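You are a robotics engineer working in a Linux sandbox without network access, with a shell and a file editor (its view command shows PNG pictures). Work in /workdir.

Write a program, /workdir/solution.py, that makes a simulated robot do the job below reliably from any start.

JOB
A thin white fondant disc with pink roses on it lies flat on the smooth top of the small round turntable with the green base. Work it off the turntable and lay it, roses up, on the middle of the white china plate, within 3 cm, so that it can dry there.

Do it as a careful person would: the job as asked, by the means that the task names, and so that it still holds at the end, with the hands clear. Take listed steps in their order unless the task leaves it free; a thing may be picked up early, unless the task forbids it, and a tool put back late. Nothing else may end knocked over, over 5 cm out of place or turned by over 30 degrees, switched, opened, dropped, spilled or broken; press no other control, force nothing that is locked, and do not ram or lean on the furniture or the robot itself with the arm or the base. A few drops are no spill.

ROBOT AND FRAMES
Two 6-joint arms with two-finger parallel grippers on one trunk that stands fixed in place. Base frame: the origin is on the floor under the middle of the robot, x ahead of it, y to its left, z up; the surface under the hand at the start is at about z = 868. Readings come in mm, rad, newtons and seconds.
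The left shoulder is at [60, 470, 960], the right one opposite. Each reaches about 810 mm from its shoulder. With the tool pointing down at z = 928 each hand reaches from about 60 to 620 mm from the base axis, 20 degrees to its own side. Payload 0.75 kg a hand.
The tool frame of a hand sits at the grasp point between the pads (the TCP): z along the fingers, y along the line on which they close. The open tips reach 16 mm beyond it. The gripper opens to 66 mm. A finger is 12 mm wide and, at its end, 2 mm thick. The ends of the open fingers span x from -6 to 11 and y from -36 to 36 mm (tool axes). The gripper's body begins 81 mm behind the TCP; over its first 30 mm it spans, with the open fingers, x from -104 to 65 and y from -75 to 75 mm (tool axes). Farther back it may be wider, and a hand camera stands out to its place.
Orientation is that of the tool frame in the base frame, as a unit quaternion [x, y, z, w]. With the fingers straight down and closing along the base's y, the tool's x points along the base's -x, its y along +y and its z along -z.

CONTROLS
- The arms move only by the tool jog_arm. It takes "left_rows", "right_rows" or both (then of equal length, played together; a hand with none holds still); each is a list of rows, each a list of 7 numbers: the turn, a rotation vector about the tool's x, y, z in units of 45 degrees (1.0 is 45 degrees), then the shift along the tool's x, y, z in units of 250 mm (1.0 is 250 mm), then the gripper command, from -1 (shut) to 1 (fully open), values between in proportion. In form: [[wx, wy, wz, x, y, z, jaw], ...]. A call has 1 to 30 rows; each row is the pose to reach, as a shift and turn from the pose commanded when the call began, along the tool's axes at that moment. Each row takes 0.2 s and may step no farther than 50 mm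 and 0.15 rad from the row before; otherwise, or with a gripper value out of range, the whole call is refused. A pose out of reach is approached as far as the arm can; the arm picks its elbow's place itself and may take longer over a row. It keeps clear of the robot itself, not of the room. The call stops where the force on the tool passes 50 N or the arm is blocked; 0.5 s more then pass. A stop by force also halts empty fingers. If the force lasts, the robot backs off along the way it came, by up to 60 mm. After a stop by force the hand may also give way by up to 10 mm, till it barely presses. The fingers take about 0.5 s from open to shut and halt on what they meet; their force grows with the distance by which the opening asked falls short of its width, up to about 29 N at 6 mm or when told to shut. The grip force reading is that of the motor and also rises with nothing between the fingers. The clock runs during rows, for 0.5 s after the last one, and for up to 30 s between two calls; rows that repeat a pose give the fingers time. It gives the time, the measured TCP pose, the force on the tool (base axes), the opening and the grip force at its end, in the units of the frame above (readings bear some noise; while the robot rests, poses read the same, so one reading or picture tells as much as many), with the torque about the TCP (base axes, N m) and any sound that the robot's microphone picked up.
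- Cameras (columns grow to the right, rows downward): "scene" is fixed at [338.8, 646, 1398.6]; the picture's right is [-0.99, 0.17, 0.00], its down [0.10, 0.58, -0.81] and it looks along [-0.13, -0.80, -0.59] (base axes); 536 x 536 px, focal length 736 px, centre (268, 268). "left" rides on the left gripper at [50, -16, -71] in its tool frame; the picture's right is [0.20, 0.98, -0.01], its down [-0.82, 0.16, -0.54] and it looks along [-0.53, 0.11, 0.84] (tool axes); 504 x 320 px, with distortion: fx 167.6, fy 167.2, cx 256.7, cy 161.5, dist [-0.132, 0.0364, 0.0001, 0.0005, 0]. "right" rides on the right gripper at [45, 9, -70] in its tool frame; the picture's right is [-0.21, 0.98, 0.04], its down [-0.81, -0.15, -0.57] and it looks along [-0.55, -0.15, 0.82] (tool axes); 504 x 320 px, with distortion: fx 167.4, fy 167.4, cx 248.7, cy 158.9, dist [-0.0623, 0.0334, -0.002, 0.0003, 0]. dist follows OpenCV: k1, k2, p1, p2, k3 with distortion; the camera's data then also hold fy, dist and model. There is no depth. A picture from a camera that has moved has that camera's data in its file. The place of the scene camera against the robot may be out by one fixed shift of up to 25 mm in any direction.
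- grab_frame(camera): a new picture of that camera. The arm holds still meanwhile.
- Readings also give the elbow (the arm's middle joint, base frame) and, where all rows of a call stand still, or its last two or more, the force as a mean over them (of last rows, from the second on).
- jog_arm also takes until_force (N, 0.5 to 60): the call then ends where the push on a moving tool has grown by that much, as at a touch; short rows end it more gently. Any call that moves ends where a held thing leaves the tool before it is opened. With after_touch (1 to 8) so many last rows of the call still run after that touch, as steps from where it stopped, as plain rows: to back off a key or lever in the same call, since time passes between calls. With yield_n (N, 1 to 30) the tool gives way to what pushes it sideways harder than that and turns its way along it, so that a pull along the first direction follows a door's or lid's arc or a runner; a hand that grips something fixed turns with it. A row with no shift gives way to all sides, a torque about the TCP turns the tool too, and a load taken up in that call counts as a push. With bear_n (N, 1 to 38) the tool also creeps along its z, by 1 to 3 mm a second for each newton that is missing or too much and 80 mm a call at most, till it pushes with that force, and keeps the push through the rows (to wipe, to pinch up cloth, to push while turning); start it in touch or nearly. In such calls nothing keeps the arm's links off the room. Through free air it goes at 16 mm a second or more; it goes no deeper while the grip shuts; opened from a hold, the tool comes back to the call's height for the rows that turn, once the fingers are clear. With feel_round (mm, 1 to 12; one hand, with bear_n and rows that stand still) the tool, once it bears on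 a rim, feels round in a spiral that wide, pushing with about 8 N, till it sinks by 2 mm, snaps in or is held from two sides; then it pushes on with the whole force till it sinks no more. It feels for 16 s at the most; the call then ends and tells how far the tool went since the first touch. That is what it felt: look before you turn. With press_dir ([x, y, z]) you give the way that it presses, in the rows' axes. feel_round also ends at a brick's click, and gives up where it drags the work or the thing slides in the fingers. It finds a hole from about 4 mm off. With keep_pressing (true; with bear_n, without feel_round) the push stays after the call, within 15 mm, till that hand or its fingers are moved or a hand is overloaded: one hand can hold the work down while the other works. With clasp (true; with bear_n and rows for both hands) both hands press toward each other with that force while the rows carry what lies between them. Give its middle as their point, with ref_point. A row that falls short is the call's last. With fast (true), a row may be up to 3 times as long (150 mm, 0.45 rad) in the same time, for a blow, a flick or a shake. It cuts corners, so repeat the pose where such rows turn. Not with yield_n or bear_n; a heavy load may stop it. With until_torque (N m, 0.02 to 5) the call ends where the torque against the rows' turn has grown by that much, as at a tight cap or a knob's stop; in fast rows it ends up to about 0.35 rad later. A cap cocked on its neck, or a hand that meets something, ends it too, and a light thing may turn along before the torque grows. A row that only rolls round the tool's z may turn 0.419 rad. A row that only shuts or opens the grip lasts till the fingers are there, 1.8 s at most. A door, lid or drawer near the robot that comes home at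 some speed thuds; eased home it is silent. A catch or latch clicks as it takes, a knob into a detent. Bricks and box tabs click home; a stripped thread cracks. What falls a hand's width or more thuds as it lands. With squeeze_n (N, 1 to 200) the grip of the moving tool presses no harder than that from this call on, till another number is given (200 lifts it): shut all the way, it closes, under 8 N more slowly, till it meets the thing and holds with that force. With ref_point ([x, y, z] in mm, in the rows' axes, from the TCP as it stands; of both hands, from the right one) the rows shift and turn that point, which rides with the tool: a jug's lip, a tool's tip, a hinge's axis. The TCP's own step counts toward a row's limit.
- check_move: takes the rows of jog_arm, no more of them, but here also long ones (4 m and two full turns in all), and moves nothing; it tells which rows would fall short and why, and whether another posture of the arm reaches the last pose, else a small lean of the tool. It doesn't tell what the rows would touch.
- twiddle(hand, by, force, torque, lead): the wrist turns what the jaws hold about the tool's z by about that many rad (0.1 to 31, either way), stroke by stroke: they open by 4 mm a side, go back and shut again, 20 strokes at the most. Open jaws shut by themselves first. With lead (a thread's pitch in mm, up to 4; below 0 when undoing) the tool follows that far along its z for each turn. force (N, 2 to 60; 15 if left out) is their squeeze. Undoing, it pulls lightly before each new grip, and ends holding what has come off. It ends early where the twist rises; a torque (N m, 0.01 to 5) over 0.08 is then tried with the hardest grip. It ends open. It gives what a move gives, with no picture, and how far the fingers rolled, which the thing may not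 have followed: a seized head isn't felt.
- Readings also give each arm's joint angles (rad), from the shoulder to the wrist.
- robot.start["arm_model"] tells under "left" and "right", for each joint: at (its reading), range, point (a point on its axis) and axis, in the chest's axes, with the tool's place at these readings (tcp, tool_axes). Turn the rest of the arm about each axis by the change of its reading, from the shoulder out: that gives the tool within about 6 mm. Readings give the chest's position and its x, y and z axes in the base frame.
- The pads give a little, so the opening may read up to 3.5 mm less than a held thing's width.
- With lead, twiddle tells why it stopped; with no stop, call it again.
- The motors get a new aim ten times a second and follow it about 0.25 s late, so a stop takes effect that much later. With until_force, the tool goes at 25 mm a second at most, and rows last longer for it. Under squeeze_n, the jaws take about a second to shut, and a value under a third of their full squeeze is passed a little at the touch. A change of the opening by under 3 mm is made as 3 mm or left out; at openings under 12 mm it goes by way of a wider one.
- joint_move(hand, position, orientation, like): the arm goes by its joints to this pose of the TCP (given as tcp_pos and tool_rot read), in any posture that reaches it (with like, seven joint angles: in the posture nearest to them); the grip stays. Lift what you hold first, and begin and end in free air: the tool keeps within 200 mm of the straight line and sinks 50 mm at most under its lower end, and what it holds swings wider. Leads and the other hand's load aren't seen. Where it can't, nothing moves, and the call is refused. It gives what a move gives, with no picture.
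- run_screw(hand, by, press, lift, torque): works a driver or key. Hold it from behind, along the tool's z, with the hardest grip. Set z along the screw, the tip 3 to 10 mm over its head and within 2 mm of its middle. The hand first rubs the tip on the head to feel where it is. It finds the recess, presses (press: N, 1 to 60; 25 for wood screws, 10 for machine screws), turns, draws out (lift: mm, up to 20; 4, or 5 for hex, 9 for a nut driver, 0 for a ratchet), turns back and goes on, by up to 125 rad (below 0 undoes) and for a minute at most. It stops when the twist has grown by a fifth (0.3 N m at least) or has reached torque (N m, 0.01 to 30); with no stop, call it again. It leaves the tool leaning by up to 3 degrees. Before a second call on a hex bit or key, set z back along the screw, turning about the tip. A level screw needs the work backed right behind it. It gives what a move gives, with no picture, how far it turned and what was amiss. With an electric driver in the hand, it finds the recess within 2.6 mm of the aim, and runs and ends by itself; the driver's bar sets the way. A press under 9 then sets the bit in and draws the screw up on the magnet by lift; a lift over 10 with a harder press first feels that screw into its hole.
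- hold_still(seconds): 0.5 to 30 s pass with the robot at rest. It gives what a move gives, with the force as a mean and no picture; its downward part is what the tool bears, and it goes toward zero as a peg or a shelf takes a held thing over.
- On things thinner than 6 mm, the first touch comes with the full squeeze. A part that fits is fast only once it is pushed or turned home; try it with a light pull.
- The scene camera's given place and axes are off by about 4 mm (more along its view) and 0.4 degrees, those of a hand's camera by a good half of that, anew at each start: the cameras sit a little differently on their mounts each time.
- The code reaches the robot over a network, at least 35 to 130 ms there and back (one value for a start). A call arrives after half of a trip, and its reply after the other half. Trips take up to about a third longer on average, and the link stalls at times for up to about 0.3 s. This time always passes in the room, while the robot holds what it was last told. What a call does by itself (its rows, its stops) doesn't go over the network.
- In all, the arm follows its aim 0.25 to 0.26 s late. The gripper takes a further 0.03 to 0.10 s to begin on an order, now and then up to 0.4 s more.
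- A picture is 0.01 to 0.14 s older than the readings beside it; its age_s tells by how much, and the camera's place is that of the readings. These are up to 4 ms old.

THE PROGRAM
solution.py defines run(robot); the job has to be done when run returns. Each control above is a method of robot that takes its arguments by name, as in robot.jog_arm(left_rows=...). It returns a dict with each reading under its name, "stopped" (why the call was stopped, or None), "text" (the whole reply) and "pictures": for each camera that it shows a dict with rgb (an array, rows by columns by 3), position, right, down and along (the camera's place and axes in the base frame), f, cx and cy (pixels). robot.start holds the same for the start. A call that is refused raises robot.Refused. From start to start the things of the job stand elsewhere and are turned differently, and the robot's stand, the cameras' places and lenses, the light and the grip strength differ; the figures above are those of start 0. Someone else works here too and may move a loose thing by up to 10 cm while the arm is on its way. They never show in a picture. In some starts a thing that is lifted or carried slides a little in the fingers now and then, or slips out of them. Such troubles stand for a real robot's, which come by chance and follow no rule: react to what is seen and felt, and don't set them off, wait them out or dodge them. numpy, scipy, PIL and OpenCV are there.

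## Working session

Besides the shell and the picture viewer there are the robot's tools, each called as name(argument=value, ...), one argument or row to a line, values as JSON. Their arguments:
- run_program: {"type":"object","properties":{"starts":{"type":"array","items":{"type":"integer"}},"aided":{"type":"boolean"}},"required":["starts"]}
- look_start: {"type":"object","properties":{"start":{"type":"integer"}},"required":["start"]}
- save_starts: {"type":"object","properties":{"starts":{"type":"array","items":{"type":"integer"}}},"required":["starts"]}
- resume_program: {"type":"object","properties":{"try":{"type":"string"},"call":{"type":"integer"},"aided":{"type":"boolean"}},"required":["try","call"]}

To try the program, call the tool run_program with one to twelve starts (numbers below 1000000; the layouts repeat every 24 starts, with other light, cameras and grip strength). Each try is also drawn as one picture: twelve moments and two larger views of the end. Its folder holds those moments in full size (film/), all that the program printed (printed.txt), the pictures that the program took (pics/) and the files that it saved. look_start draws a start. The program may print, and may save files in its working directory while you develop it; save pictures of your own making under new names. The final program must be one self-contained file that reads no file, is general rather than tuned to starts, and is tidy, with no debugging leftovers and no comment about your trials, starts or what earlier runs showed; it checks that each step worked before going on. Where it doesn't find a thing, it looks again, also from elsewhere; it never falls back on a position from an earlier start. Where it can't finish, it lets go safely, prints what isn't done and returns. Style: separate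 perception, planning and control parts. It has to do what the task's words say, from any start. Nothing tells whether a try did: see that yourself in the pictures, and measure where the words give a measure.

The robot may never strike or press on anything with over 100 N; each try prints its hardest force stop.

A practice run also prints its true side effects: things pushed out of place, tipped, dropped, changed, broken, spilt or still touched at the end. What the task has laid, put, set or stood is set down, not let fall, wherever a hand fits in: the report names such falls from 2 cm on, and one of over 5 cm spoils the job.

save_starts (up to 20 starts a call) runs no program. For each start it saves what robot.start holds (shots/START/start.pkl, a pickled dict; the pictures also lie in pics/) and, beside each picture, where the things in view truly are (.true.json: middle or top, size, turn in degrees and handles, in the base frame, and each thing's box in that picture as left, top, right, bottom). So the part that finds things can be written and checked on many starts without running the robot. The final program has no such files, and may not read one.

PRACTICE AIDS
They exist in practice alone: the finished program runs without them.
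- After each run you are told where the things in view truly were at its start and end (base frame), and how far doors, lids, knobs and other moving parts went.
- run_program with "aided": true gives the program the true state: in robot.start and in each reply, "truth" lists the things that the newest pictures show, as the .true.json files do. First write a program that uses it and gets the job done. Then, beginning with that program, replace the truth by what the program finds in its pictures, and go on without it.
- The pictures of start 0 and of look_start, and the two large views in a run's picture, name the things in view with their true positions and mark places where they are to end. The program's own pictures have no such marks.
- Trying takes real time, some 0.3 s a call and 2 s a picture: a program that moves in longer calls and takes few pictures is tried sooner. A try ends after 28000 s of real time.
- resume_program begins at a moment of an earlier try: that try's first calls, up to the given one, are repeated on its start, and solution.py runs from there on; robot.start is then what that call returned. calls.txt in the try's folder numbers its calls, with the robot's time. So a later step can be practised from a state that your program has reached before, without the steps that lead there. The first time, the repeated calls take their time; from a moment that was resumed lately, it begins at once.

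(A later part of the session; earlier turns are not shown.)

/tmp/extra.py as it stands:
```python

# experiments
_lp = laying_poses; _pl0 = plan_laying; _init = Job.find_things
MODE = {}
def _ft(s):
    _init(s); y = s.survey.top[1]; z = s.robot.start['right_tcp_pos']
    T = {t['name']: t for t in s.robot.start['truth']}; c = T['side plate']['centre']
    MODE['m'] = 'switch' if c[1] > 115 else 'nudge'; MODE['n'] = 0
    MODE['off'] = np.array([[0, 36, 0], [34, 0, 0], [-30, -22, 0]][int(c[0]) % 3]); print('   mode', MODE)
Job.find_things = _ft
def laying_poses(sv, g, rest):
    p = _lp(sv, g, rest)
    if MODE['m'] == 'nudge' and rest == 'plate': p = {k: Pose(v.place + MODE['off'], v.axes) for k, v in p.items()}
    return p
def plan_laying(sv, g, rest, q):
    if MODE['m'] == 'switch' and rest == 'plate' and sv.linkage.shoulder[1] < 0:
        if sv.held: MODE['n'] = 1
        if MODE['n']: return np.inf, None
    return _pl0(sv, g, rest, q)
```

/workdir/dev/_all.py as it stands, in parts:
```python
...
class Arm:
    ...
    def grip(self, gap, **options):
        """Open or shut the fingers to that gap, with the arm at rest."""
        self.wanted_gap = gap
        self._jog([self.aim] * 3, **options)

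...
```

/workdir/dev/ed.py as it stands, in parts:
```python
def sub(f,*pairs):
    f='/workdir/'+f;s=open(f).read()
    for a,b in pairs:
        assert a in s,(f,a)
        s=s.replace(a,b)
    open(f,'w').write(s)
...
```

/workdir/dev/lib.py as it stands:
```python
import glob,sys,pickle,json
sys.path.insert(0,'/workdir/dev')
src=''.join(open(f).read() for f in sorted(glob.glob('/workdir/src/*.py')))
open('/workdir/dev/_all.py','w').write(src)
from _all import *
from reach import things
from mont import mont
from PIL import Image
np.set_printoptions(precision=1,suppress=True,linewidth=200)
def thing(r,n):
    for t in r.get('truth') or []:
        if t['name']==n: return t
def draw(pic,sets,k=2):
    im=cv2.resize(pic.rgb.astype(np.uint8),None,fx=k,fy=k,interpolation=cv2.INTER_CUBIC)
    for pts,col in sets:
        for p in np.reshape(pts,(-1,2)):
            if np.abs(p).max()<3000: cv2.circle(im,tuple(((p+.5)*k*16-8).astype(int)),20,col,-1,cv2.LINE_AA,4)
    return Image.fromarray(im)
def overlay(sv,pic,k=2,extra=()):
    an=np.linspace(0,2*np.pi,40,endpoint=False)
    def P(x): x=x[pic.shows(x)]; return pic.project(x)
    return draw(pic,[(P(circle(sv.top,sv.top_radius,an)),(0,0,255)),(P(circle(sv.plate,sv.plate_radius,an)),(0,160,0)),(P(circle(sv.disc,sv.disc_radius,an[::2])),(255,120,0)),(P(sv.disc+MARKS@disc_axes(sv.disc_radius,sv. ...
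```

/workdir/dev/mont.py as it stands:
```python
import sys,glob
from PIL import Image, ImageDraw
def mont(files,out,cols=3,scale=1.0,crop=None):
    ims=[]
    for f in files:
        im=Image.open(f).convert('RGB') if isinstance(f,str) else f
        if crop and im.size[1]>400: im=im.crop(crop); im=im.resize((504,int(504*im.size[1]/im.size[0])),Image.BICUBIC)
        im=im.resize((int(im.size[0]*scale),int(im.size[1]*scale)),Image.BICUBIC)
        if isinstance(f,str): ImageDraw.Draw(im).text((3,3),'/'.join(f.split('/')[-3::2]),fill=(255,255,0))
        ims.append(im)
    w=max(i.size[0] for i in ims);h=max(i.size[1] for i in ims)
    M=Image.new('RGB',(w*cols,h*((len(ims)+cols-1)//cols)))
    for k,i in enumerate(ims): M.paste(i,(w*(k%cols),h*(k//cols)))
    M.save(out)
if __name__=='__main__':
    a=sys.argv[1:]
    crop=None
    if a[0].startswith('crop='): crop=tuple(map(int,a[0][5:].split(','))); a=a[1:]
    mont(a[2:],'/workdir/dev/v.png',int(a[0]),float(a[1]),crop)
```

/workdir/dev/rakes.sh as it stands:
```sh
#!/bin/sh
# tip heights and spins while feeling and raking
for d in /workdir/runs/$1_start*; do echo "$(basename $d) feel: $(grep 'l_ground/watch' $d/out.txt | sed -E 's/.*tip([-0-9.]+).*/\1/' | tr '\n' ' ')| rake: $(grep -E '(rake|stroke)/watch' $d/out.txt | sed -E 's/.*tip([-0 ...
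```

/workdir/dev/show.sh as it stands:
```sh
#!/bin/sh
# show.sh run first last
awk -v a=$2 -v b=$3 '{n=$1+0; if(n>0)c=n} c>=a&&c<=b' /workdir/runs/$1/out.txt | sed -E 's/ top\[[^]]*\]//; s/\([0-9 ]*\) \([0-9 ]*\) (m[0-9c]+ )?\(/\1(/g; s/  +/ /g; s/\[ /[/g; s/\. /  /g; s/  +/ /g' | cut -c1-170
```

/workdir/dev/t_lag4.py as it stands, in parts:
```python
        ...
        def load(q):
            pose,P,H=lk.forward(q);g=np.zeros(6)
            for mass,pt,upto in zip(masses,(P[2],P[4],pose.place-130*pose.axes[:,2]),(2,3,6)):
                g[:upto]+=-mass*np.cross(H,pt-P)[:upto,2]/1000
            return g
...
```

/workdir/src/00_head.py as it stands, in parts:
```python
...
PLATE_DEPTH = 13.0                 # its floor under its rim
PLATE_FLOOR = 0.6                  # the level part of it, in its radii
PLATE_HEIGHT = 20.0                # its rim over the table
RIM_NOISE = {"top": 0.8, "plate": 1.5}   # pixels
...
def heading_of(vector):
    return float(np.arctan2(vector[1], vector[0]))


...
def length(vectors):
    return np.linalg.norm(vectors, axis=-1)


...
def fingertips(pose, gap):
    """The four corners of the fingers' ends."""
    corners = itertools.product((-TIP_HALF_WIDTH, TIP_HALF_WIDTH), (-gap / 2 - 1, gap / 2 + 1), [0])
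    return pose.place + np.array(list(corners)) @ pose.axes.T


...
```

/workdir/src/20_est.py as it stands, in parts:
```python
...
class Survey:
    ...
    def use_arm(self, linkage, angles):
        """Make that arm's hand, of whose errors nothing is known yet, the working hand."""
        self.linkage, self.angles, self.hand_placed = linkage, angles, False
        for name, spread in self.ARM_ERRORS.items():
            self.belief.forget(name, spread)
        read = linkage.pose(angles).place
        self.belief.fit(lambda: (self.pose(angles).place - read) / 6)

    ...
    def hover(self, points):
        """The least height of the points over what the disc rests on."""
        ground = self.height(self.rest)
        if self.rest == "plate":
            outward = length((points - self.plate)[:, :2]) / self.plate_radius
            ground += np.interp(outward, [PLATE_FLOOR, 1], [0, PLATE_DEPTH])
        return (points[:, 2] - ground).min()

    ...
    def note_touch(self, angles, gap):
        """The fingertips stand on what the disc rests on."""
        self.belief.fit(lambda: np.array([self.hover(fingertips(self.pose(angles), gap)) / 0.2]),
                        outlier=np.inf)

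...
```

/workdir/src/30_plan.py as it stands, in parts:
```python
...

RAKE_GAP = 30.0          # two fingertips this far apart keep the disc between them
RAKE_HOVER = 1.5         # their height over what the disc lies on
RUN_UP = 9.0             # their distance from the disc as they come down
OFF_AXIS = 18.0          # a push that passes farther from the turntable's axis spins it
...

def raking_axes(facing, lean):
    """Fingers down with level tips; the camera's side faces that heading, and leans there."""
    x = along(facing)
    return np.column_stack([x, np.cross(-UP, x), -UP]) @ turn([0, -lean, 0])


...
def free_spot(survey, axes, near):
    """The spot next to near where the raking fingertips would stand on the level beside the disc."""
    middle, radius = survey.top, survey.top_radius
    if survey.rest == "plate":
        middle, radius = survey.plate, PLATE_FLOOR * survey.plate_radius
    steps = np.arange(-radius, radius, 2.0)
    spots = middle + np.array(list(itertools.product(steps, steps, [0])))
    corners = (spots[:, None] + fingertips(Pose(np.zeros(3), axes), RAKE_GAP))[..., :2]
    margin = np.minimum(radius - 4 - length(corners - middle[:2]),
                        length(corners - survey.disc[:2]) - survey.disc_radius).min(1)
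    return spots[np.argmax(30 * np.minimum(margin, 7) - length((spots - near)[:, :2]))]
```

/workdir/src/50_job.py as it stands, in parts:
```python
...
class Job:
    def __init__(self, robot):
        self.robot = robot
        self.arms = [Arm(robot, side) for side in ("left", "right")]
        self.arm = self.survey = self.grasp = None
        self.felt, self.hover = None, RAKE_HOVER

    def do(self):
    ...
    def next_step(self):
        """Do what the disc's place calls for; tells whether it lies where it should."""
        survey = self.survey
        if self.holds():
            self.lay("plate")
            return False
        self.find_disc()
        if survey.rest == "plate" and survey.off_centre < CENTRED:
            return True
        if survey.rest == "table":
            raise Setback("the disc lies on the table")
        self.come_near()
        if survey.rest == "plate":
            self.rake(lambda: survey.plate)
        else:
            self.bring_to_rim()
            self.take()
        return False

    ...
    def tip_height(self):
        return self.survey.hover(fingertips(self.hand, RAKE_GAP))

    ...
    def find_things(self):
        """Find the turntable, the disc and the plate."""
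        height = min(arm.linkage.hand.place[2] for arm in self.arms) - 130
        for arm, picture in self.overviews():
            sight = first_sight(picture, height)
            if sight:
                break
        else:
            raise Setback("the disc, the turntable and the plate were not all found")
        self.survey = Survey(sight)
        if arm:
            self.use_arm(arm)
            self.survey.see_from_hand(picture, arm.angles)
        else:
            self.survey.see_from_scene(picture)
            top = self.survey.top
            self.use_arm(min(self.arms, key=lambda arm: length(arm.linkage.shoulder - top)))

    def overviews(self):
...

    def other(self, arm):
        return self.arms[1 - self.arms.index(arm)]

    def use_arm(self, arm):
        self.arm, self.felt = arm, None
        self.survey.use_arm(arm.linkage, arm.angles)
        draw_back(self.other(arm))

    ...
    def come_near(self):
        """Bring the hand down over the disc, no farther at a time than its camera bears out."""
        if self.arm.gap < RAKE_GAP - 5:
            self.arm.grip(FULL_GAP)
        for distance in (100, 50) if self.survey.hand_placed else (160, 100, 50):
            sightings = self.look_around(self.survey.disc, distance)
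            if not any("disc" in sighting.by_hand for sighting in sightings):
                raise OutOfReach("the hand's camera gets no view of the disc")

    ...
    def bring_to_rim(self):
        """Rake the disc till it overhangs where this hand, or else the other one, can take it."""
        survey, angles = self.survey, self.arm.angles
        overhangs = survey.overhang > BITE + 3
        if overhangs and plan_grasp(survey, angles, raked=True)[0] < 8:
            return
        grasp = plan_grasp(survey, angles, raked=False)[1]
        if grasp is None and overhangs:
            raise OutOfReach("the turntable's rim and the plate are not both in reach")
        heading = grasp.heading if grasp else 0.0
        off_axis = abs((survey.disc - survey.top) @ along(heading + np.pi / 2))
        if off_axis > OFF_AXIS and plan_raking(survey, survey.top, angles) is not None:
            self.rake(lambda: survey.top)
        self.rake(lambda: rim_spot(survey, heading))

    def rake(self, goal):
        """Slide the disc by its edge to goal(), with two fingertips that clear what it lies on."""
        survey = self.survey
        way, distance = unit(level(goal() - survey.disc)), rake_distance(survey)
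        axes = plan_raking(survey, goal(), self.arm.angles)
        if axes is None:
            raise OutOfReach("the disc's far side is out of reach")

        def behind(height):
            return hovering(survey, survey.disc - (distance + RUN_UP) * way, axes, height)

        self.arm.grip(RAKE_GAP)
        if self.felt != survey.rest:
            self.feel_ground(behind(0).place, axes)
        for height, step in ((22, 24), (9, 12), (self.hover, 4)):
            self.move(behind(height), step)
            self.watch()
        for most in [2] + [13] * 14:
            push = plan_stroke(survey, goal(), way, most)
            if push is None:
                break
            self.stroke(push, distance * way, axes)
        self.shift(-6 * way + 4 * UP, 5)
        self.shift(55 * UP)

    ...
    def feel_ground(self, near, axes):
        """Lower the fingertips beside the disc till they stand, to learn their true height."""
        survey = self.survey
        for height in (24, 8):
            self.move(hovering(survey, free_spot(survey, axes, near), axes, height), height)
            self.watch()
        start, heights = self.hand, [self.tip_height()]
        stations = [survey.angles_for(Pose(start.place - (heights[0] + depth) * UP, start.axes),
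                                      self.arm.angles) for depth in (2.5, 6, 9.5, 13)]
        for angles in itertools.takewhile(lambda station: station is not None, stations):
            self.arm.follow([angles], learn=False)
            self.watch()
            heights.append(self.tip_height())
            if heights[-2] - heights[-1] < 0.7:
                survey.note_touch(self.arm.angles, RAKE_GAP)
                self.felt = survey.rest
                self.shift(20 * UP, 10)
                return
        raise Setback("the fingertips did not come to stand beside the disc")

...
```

View /workdir/dev/v.png

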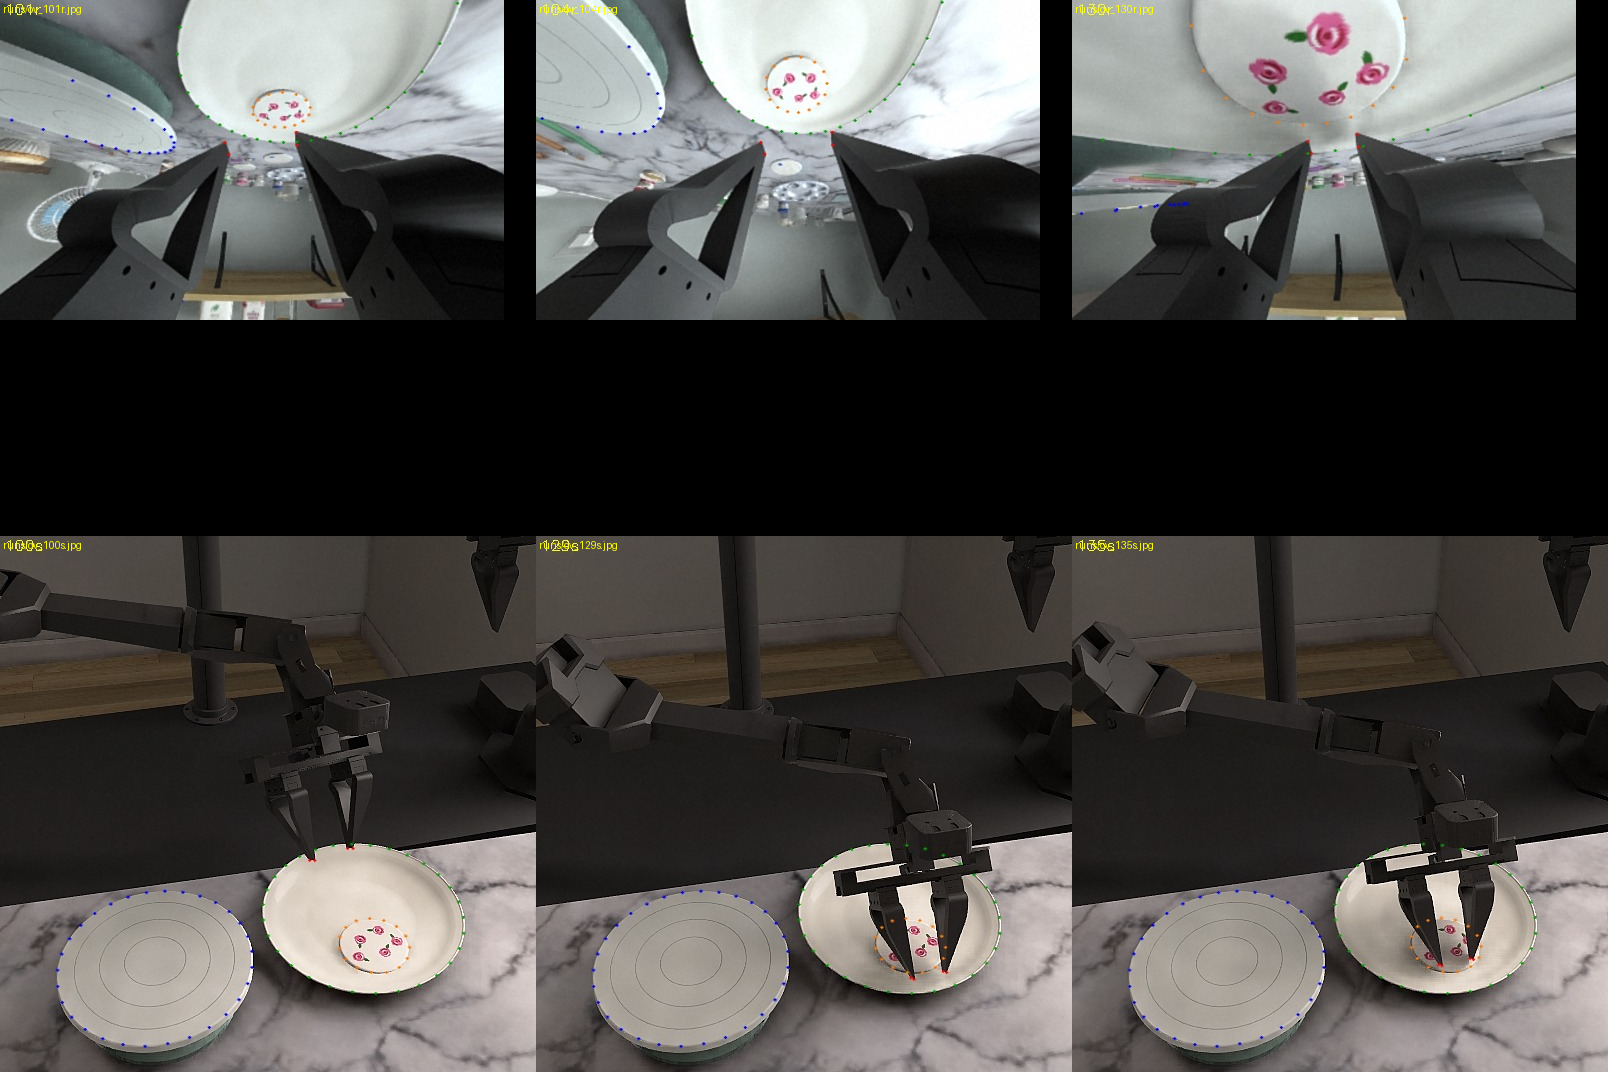

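```bash
cd /workdir/dev && python3 - <<'EOF'
from lib import *
for run in('015_start1','015_start13','015_start22'):
    L=pickle.load(open(f'/workdir/runs/{run}/log.pkl','rb'));last=None
    for i,(n,k,r) in enumerate(L):
        d,p=thing(r,'pink rose topper'),thing(r,'side plate')
        if d and p:
            o=np.array(d['centre'])-p['centre'];s=(tuple(o),d['tilt'],tuple(p['centre']))
            if length(o[:2])<60 and o[2]<5 and s!=last: print(run,i,o,'edge/R %.2f'%((length(o[:2])+d['size'][0]/2)/(p['size'][0]/2)),'tilt',d['tilt'],p['centre'],p['size'])
            last=s
EOF
grep -nE "plan_raking|Setback" ../runs/015_start22/out.txt | tail -8 | cut -c1-120;  ./rakes.sh 015 | tail -4 | cut -c1-100; ./show.sh 015_start22 115 190 | grep -E "watch|Setb" | cut -c1-140
```

```text
015_start1 95 [39. -1. -1.] edge/R 0.70 tilt 0 [322.0, 71.0, 884.0] [213.0, 210.0, 20.0]
015_start1 134 [38. -1. -1.] edge/R 0.69 tilt 0 [322.0, 71.0, 884.0] [213.0, 210.0, 20.0]
015_start1 137 [37. -1. -1.] edge/R 0.69 tilt 0 [322.0, 71.0, 884.0] [213.0, 210.0, 20.0]
015_start1 160 [34. -3. -1.] edge/R 0.66 tilt 0 [322.0, 71.0, 884.0] [213.0, 210.0, 20.0]
015_start1 186 [28. -3. -1.] edge/R 0.60 tilt 0 [322.0, 71.0, 884.0] [213.0, 210.0, 20.0]
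015_start1 189 [23. -4. -1.] edge/R 0.56 tilt 0 [322.0, 71.0, 884.0] [213.0, 210.0, 20.0]
015_start1 191 [22. -4. -1.] edge/R 0.55 tilt 0 [322.0, 71.0, 884.0] [213.0, 210.0, 20.0]
015_start1 192 [21. -4. -1.] edge/R 0.54 tilt 0 [322.0, 71.0, 884.0] [213.0, 210.0, 20.0]
015_start13 135 [-33. -23.   4.] edge/R 0.77 tilt 11 [443.0, 61.0, 779.0] [184.0, 181.0, 18.0]
015_start13 137 [-26. -25.  -1.] edge/R 0.73 tilt 0 [443.0, 61.0, 779.0] [184.0, 181.0, 18.0]
015_start13 189 [-24. -24.  -1.] edge/R 0.71 tilt 0 [443.0, 61.0, 779.0] [184.0, 181.0, 18.0]
015_start13 217 [-19. -20.  -1.] edge/R 0.64 tilt 0 [443.0, 61.0, 779.0] [184.0, 181.0, 18.0]
015_start13 219 [-18. -20.  -1.] edge/R 0.63 tilt 0 [443.0, 61.0, 779.0] [184.0, 181.0, 18.0]
015_start13 220 [-15. -18.  -1.] edge/R 0.59 tilt 0 [443.0, 61.0, 779.0] [184.0, 181.0, 18.0]
015_start13 222 [-15. -17.  -1.] edge/R 0.58 tilt 0 [443.0, 61.0, 779.0] [184.0, 181.0, 18.0]
015_start13 223 [-11. -14.  -1.] edge/R 0.53 tilt 0 [443.0, 61.0, 779.0] [184.0, 181.0, 18.0]
015_start13 226 [-11. -13.  -1.] edge/R 0.52 tilt 0 [443.0, 61.0, 779.0] [184.0, 181.0, 18.0]
015_start13 229 [-10. -13.  -1.] edge/R 0.52 tilt 0 [443.0, 61.0, 779.0] [184.0, 181.0, 18.0]
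015_start22 104 [-28. -23.  -2.] edge/R 0.73 tilt 0 [467.0, 92.0, 836.0] [186.0, 183.0, 19.0]
015_start22 106 [-28. -22.  -2.] edge/R 0.72 tilt 0 [467.0, 91.0, 836.0] [186.0, 183.0, 19.0]
015_start22 107 [-28. -22.  -2.] edge/R 0.72 tilt 0 [461.0, 88.0, 836.0] [186.0, 183.0, 19.0]
015_start22 139 [-28. -23.  -2.] edge/R 0.73 tilt 0 [461.0, 88.0, 836.0] [186.0, 183.0, 19.0]
015_start22 141 [-28. -22.  -2.] edge/R 0.72 tilt 0 [461.0, 87.0, 836.0] [186.0, 183.0, 19.0]
015_start22 142 [-28. -23.  -2.] edge/R 0.73 tilt 0 [462.0, 87.0, 836.0] [186.0, 183.0, 19.0]
015_start22 152 [-28. -23.  -3.] edge/R 0.73 tilt 1 [462.0, 87.0, 837.0] [186.0, 183.0, 19.0]
015_start22 155 [-28. -23.  -2.] edge/R 0.73 tilt 0 [462.0, 87.0, 836.0] [186.0, 183.0, 19.0]
015_start22 158 [-27. -22. -10.] edge/R 0.71 tilt 13 [462.0, 87.0, 846.0] [186.0, 183.0, 19.0]
015_start22 159 [-27. -21. -10.] edge/R 0.71 tilt 13 [462.0, 87.0, 846.0] [186.0, 183.0, 19.0]
015_start22 161 [-28. -23.  -2.] edge/R 0.73 tilt 0 [464.0, 89.0, 836.0] [186.0, 183.0, 19.0]
015_start22 186 [-27. -22.  -2.] edge/R 0.71 tilt 1 [466.0, 90.0, 836.0] [186.0, 183.0, 19.0]
015_start22 189 [-27. -22.  -2.] edge/R 0.71 tilt 0 [467.0, 91.0, 836.0] [186.0, 183.0, 19.0]
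015_start22 214 [-27. -22.  -3.] edge/R 0.71 tilt 3 [471.0, 94.0, 838.0] [186.0, 183.0, 19.0]
015_start22 217 [-23. -19.  -2.] edge/R 0.66 tilt 0 [473.0, 95.0, 836.0] [186.0, 183.0, 19.0]
015_start22 220 [-22. -19.  -2.] edge/R 0.65 tilt 0 [473.0, 96.0, 836.0] [186.0, 183.0, 19.0]
015_start22 242 [-18. -19.  -2.] edge/R 0.62 tilt 0 [473.0, 96.0, 836.0] [186.0, 183.0, 19.0]
015_start22 245 [-17. -14.  -2.] edge/R 0.58 tilt 0 [476.0, 99.0, 836.0] [186.0, 183.0, 19.0]
015_start22 248 [-9. -9. -2.] edge/R 0.48 tilt 0 [479.0, 102.0, 836.0] [186.0, 183.0, 19.0]
015_start22 251 [-4. -5. -2.] edge/R 0.41 tilt 0 [480.0, 103.0, 836.0] [186.0, 183.0, 19.0]
015_start22 254 [-3. -4. -2.] edge/R 0.39 tilt 0 [484.0, 107.0, 836.0] [186.0, 183.0, 19.0]
015_start22 257 [-3. -3. -2.] edge/R 0.38 tilt 0 [483.0, 107.0, 836.0] [186.0, 183.0, 19.0]
89:Setback: the disc's far side is out of reach
99:    plan_raking {} (array([ 7.6,  6.1, -2.1]), array([-1.6, -1.3, -9.8]))
118:Setback: the disc did not go along with the fingertips
126:    plan_raking {} (array([ 7.6,  6.2, -2.1]), array([-1.6, -1.3, -9.8]))
138:Setback: the disc did not go along with the fingertips
146:    plan_raking {} (array([ 7.5,  6.3, -2.1]), array([-1.6, -1.3, -9.8]))
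160:Setback: the disc did not go along with the fingertips
168:    plan_raking {} (array([ 7.5,  6.3, -2.1]), array([-1.6, -1.3, -9.8]))
015_start13 feel: 23.9 8.7 0.1 -0.4 24.3 10.0 1.1 1.1 | rake: 22.8(-2) 10.5(-2) 2.0(-2) 4.4(-2) 4.4(
015_start18 feel: 26.7 8.3 -0.7 -0.7 24.5 23.1 8.7 0.3 0.2 | rake: 22.0(1) 8.1(1) 1.2(1) 0.7(-1) 1.3
015_start22 feel: 23.8 9.8 1.7 2.0 23.4 8.3 -0.7 -0.7 | rake: 19.3(-2) 10.1(-2) 2.6(-2) 1.2(-2) 2.0(
015_start4 feel: 23.8 25.8 9.1 -0.1 -0.3 23.6 7.6 0.2 0.2 | rake: 21.9(3) 9.8(3) 1.3(3) 1.1(2) 2.1(2
Setback: the disc's far side is out of reach
135 look l_ground/watch dp plate d [2.4 196.8] oh154.6 tip23.4 corr [1 1.5 0.3] | (48 9 0) | m4 (34 0 0) TRUE d[2 199 -36.] tilt 0 spin -3.9
138 look l_ground/watch dpt plate d [2.4 196.8] oh154.5 tip8.3 corr [-1.5 0.5 -0.9] | (47 0 0) | m5 (31 10 0) TRUE d[2 199 -36.] tilt 0 spin
141 look l_ground/watch dpt plate d [2.5 196.7] oh154.4 tip-0.7 corr [-0.5 0.9 -0.2] | (49 0 0) | m4 (29 9 0) TRUE d[2 198 -36.] tilt 0 spin
144 look l_ground/watch dpt plate d [2.7 196.5] oh154.3 tip-0.7 corr [-0.2 0.5 0.1] | (47 0 0) | m4 (31 11 0) TRUE d[3 197 -36.] tilt 0 spin
148 look rake/watch dpt plate d [3.1 197.8] oh155.4 tip19.3 corr [0.7 -1.4 -0.3] | m5 (60 10 0) | m10 (27 11 12) TRUE d[3 197 -36.] tilt 0 s
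151 look rake/watch dpt plate d [3.3 198.1] oh155.7 tip10.9 corr [0.4 0.2 -0.1] | m5 (61 9 0) | m10 (24 11 11) TRUE d[3 197 -36.] tilt 0 spi
154 look rake/watch dt plate d [3.4 198 ] oh155.7 tip-0.8 corr [0.1 0.2 -0 ] | m5 (42 10 0) | m10 (0 0 8) TRUE d[3 197 -36.] tilt 1 spin -3.
157 look stroke/watch dpt plate d [4.4 196.8] oh154.5 tip3.4 corr [0.7 -1.1 0.1] | m5 (53 9 0) | m10 (24 7 0) TRUE d[3 197 -36.] tilt 0 spin
160 look stroke/watch dt plate d [4.8 197 ] oh154.7 tip-1.0 corr [0.1 0.1 -0.1] | m5 (0 9 0) | m10 (0 10 0) TRUE d[4 199 -34.] tilt 13 spin 
Setback: the disc did not go along with the fingertips
176 look rake/watch dpt plate d [5.8 196.9] oh154.6 tip23.1 corr [-0.2 -0.6 -0.2] | m5 (63 10 0) | m10 (32 10 14) TRUE d[5 199 -36.] tilt 0 
179 look rake/watch dpt plate d [5.8 196.9] oh154.7 tip9.3 corr [-0.7 0 -0.1] | m5 (55 10 0) | m10 (26 10 8) TRUE d[5 199 -36.] tilt 0 spin 
182 look rake/watch dpt plate d [5.8 196.9] oh154.7 tip0.1 corr [0.1 -0.1 -0.2] | m5 (51 9 0) | m10 (18 7 7) TRUE d[5 199 -36.] tilt 0 spin 
185 look stroke/watch dpt plate d [6.4 196.7] oh154.5 tip0.3 corr [0.3 0.3 -0 ] | m5 (53 9 0) | m10 (23 7 0) TRUE d[5 199 -36.] tilt 0 spin 
188 look stroke/watch dpt plate d [8.9 198.7] oh156.5 tip0.1 corr [-0.4 -0.2 -0.1] | m5 (52 9 0) | m10 (20 9 0) TRUE d[8 201 -36.] tilt 1 sp
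Setback: the disc did not go along with the fingertips
```

```bash
cd /workdir/dev && export OMP_NUM_THREADS=1 && grep -n "RAKE_GAP" ../src/*.py hooks.py && python3 - <<'EOF'
from ed import *
sub('src/00_head.py',('PLATE_FLOOR = 0.6                  # the level part of it, in its radii','PLATE_SLOPE = (0.74, 0.93)         # where it rises from the floor to the rim, in its radii'))
sub('src/20_est.py',('[PLATE_FLOOR, 1]','PLATE_SLOPE'))
sub('src/30_plan.py',('''RAKE_GAP = 30.0          # two fingertips this far apart keep the disc between them
RAKE_HOVER = 1.5         # their height over what the disc lies on
''','''RAKE_HOVER = 1.5         # the raking fingertips' height over what the disc lies on
'''),
('''def raking_axes(''','''def rake_gap(survey):
    """The gap of two fingertips that keep the disc between them; wider where a wall is behind it."""
    return survey.disc_radius * (1.6 if survey.rest == "plate" else 0.9)


def raking_axes('''),('RAKE_GAP','rake_gap(survey)'),('PLATE_FLOOR *','PLATE_SLOPE[0] *'))
sub('src/50_job.py',('self.arm.gap < RAKE_GAP - 5','self.arm.gap < 20'),
('fingertips(self.hand, RAKE_GAP)','fingertips(self.hand, self.arm.gap)'),
('self.arm.grip(RAKE_GAP)','self.arm.grip(rake_gap(survey))'),
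('note_touch(self.arm.angles, RAKE_GAP)','note_touch(self.arm.angles, self.arm.gap)'),
('''        heading = grasp.heading if grasp else 0.0
''','''        from_other = heading_of(survey.top - self.other(self.arm).linkage.shoulder)
        heading = grasp.heading if grasp else from_other / 2
'''),
('''        self.come_near()
        if survey.rest''','''        self.choose_arm()
        self.come_near()
        if survey.rest'''),
('''            top = self.survey.top
            self.use_arm(min(self.arms, key=lambda arm: length(arm.linkage.shoulder - top)))
''','''            self.choose_arm()
'''),
('''    def other(self, arm):''','''    def choose_arm(self):
        """Work with the arm nearest to the disc, each time that it is found on another rest."""
        nearest = min(self.arms, key=lambda arm: length(arm.linkage.shoulder - self.survey.disc))
        if self.chosen_for != self.survey.rest and nearest is not self.arm:
            self.use_arm(nearest)
        self.chosen_for = self.survey.rest

    def other(self, arm):'''),
('''        self.felt, self.hover = None, RAKE_HOVER
''','''        self.chosen_for = None   # the rest of the disc for which the arm was chosen
        self.felt = None         # the rest whose height its fingertips have felt
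        self.hover = RAKE_HOVER
'''),
('self.arm, self.felt = arm, None','self.arm, self.felt, self.hover = arm, None, RAKE_HOVER'))
sub('src/30_plan.py',('''        middle, radius = survey.plate, PLATE_SLOPE[0] * survey.plate_radius''','''        middle, radius = survey.plate, PLATE_FOOT * survey.plate_radius'''))
sub('src/00_head.py',('PLATE_HEIGHT = 20.0 ','PLATE_FOOT = 0.5                   # a touch within this share of its radius does not tip it\nPLATE_HEIGHT = 20.0 '))
EOF
./build.sh dev "$(cat /tmp/extra.py)"
```

```text
../src/30_plan.py:5:RAKE_GAP = 30.0          # two fingertips this far apart keep the disc between them
../src/30_plan.py:31:    lack = height - survey.hover(fingertips(Pose(spot, axes), RAKE_GAP))
../src/30_plan.py:37:    return np.sqrt(survey.disc_radius ** 2 - (RAKE_GAP / 2) ** 2) + TIP_HALF_WIDTH + 0.5
../src/30_plan.py:254:    corners = (spots[:, None] + fingertips(Pose(np.zeros(3), axes), RAKE_GAP))[..., :2]
../src/50_job.py:83:        return self.survey.hover(fingertips(self.hand, RAKE_GAP))
../src/50_job.py:169:        if self.arm.gap < RAKE_GAP - 5:
../src/50_job.py:204:        self.arm.grip(RAKE_GAP)
../src/50_job.py:244:                survey.note_touch(self.arm.angles, RAKE_GAP)
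```

run_program(
  starts=[18,1,13,22],
  aided=true,
)

```text
start 18: the program ran to its end; ended at 300 s after 263 calls; force stops 0; side effects: none; picture: runs/016_start18/film.png
truly, at the start (base frame, mm): pink rose topper middle [417.0, -168.0, 1033.0], turned -90.0 degrees; side plate middle [475.0, 121.0, 985.0], turned -63.0 degrees; turntable plate middle [434.0, -149.0, 1024.0], turned to -0.0 degrees (shut 0.0, open 360.0); icing turntable middle [434.0, -149.0, 995.0], turned -95.0 degrees; green liner brush middle [639.0, -292.0, 977.0], turned 178.0 degrees; orange wash brush middle [640.0, -341.0, 977.0], turned 174.0 degrees; washing-up liquid middle [621.0, 313.0, 1100.0], turned -42.0 degrees; pink dusting brush middle [642.0, -390.0, 977.0], turned 170.0 degrees; part-painted topper middle [670.0, 110.0, 976.0], turned -77.0 degrees; purple paintbrush middle [694.0, -18.0, 977.0], turned -62.0 degrees
truly, at the end (base frame, mm): pink rose topper middle [480.0, 120.0, 983.0], turned -84.0 degrees; side plate middle [475.0, 121.0, 985.0], turned -63.0 degrees; washing-up liquid middle [621.0, 313.0, 1100.0], turned -42.0 degrees; turntable plate middle [434.0, -149.0, 1024.0], turned to -14.4 degrees (shut 0.0, open 360.0); part-painted topper middle [670.0, 110.0, 976.0], turned -77.0 degrees; icing turntable middle [434.0, -149.0, 995.0], turned -95.0 degrees; purple paintbrush middle [694.0, -18.0, 977.0], turned -62.0 degrees; plain topper middle [755.0, 4.0, 976.0], turned -94.0 degrees; paint palette middle [799.0, 211.0, 982.0], turned -112.0 degrees; fondant lump middle [695.0, 456.0, 985.0]; green liner brush middle [639.0, -292.0, 977.0], turned 178.0 degrees; orange wash brush middle [640.0, -341.0, 977.0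], turned 174.0 degrees
truly, parts that move: turntable plate turns from 0 (shut) to 360 (open) degrees: -0 at the start, -16.6 to 1 on the way, -14.4 at the end
Setback: the plate is out of reach
Setback: the hand's camera gets no view of the disc
Setback: the disc is not where it was expected
Setback: a pose is out of the arm's reach
Setback: the disc does not overhang where the hand can take it
Setback: the turntable's rim and the plate are not both in reach
The disc lies on the middle of the plate.

start 1: the program ran to its end; ended at 151 s after 153 calls; force stops 0; side effects: none; picture: runs/016_start1/film.png
truly, at the start (base frame, mm): pink rose topper middle [403.0, -144.0, 930.0], turned -166.0 degrees; side plate middle [322.0, 71.0, 884.0], turned 164.0 degrees; turntable plate middle [364.0, -151.0, 922.0], turned to 0.0 degrees (shut 0.0, open 360.0); icing turntable middle [364.0, -151.0, 895.0], turned -92.0 degrees; part-painted topper middle [563.0, 113.0, 877.0], turned -73.0 degrees; green liner brush middle [572.0, -283.0, 879.0], turned -179.0 degrees; purple paintbrush middle [616.0, -10.0, 878.0], turned -59.0 degrees; orange wash brush middle [576.0, -332.0, 878.0], turned 177.0 degrees; plain topper middle [673.0, 28.0, 877.0], turned -106.0 degrees; pink dusting brush middle [580.0, -381.0, 878.0], turned 173.0 degrees; paint palette middle [696.0, 196.0, 882.0], turned -107.0 degrees; gold dust pan middle [704.0, -218.0, 881.0], turned -62.0 degrees
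truly, at the end (base frame, mm): pink rose topper middle [322.0, 70.0, 883.0], turned -167.0 degrees; side plate middle [322.0, 71.0, 884.0], turned 164.0 degrees; turntable plate middle [364.0, -151.0, 922.0], turned to 2.2 degrees (shut 0.0, open 360.0); part-painted topper middle [563.0, 113.0, 877.0], turned -73.0 degrees; icing turntable middle [364.0, -151.0, 895.0], turned -92.0 degrees; purple paintbrush middle [616.0, -10.0, 878.0], turned -59.0 degrees; plain topper middle [673.0, 28.0, 877.0], turned -106.0 degrees; paint palette middle [696.0, 196.0, 882.0], turned -107.0 degrees; green liner brush middle [572.0, -283.0, 879.0], turned -179.0 degrees; pink lid middle [784.0, 26.0, 908.0], turned -108.0 degrees; white lid middle [786.0, 92.0, 908.0], turned -128.0 degrees; gel colour pot middle [784.0, 26.0, 893.0], turned -108.0 degrees; gel colour pot middle [786.0, 92.0, 893.0], turned -128.0 degrees; green lid middle [783.0, -39.0, 908.0], turned -126.0 degrees; gel colour pot middle [783.0, -39.0, 893.0], turned -126.0 degrees
truly, parts that move: turntable plate turns from 0 (shut) to 360 (open) degrees: 0 at the start, 0 to 2.7 on the way, 2.2 at the end
The disc lies on the middle of the plate.

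start 13: the program ran to its end; ended at 146 s after 136 calls; force stops 0; side effects: none; picture: runs/016_start13/film.png
truly, at the start (base frame, mm): pink rose topper middle [426.0, -156.0, 815.0], turned -108.0 degrees; side plate middle [443.0, 61.0, 779.0], turned 112.0 degrees; turntable plate middle [450.0, -174.0, 809.0], turned to 0.0 degrees (shut 0.0, open 360.0); icing turntable middle [450.0, -174.0, 787.0], turned -84.0 degrees; washing-up liquid middle [653.0, -169.0, 870.0], turned 160.0 degrees; part-painted topper middle [614.0, 78.0, 772.0], turned -68.0 degrees; green liner brush middle [646.0, -261.0, 774.0], turned -171.0 degrees; paint palette middle [657.0, 185.0, 777.0], turned -93.0 degrees; purple paintbrush middle [648.0, -22.0, 774.0], turned -51.0 degrees; plain topper middle [684.0, 44.0, 772.0], turned -36.0 degrees; orange wash brush middle [655.0, -302.0, 774.0], turned -175.0 degrees; fondant lump middle [570.0, 377.0, 780.0]
truly, at the end (base frame, mm): pink rose topper middle [444.0, 63.0, 778.0], turned -111.0 degrees; side plate middle [443.0, 61.0, 779.0], turned 112.0 degrees; part-painted topper middle [614.0, 78.0, 772.0], turned -68.0 degrees; turntable plate middle [450.0, -174.0, 809.0], turned to 0.9 degrees (shut 0.0, open 360.0); icing turntable middle [450.0, -174.0, 787.0], turned -84.0 degrees; purple paintbrush middle [648.0, -22.0, 774.0], turned -51.0 degrees; washing-up liquid middle [653.0, -169.0, 870.0], turned 160.0 degrees; gold dust pan middle [745.0, -115.0, 776.0], turned -92.0 degrees; green liner brush middle [646.0, -261.0, 774.0], turned -171.0 degrees; orange wash brush middle [655.0, -302.0, 774.0], turned -175.0 degrees; yellow lid middle [829.0, -90.0, 800.0], turned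 -98.0 degrees
truly, parts that move: turntable plate turns from 0 (shut) to 360 (open) degrees: 0 at the start, -1.9 to 0.9 on the way, 0.9 at the end
The disc lies on the middle of the plate.

start 22: the program ran to its end; ended at 443 s after 356 calls; force stops 0; side effects: none; picture: runs/016_start22/film.png
truly, at the start (base frame, mm): pink rose topper middle [436.0, -114.0, 878.0], turned 32.0 degrees; side plate middle [467.0, 92.0, 836.0], turned 36.0 degrees; turntable plate middle [431.0, -133.0, 870.0], turned to 0.0 degrees (shut 0.0, open 360.0); icing turntable middle [431.0, -133.0, 845.0], turned -97.0 degrees; washing-up liquid middle [634.0, 231.0, 935.0], turned -121.0 degrees; part-painted topper middle [633.0, 89.0, 828.0], turned -83.0 degrees; purple paintbrush middle [661.0, -28.0, 830.0], turned -64.0 degrees; green liner brush middle [604.0, -263.0, 830.0], turned 176.0 degrees; orange wash brush middle [604.0, -306.0, 830.0], turned 172.0 degrees; plain topper middle [740.0, -7.0, 828.0], turned -130.0 degrees
truly, at the end (base frame, mm): pink rose topper middle [440.0, 10.0, 834.0], turned 28.0 degrees; side plate middle [467.0, 30.0, 836.0], turned 32.0 degrees; turntable plate middle [431.0, -133.0, 870.0], turned to -2.7 degrees (shut 0.0, open 360.0); icing turntable middle [431.0, -133.0, 845.0], turned -97.0 degrees
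truly, parts that move: turntable plate turns from 0 (shut) to 360 (open) degrees: 0 at the start, -3.1 to 0 on the way, -2.7 at the end
ar side is out of reach
Setback: the disc's far side is out of reach
Setback: the disc's far side is out of reach
Setback: the disc's far side is out of reach
Setback: the disc's far side is out of reach
Setback: the disc's far side is out of reach
Setback: the disc's far side is out of reach
Setback: the disc's far side is out of reach
Setback: the disc's far side is out of reach
Setback: the disc's far side is out of reach
Setback: the disc's far side is out of reach
Setback: the disc's far side is out of reach
Setback: the disc's far side is out of reach
Setback: the disc's far side is out of reach
Setback: the disc's far side is out of reach
Not done: the disc's far side is out of reach
```

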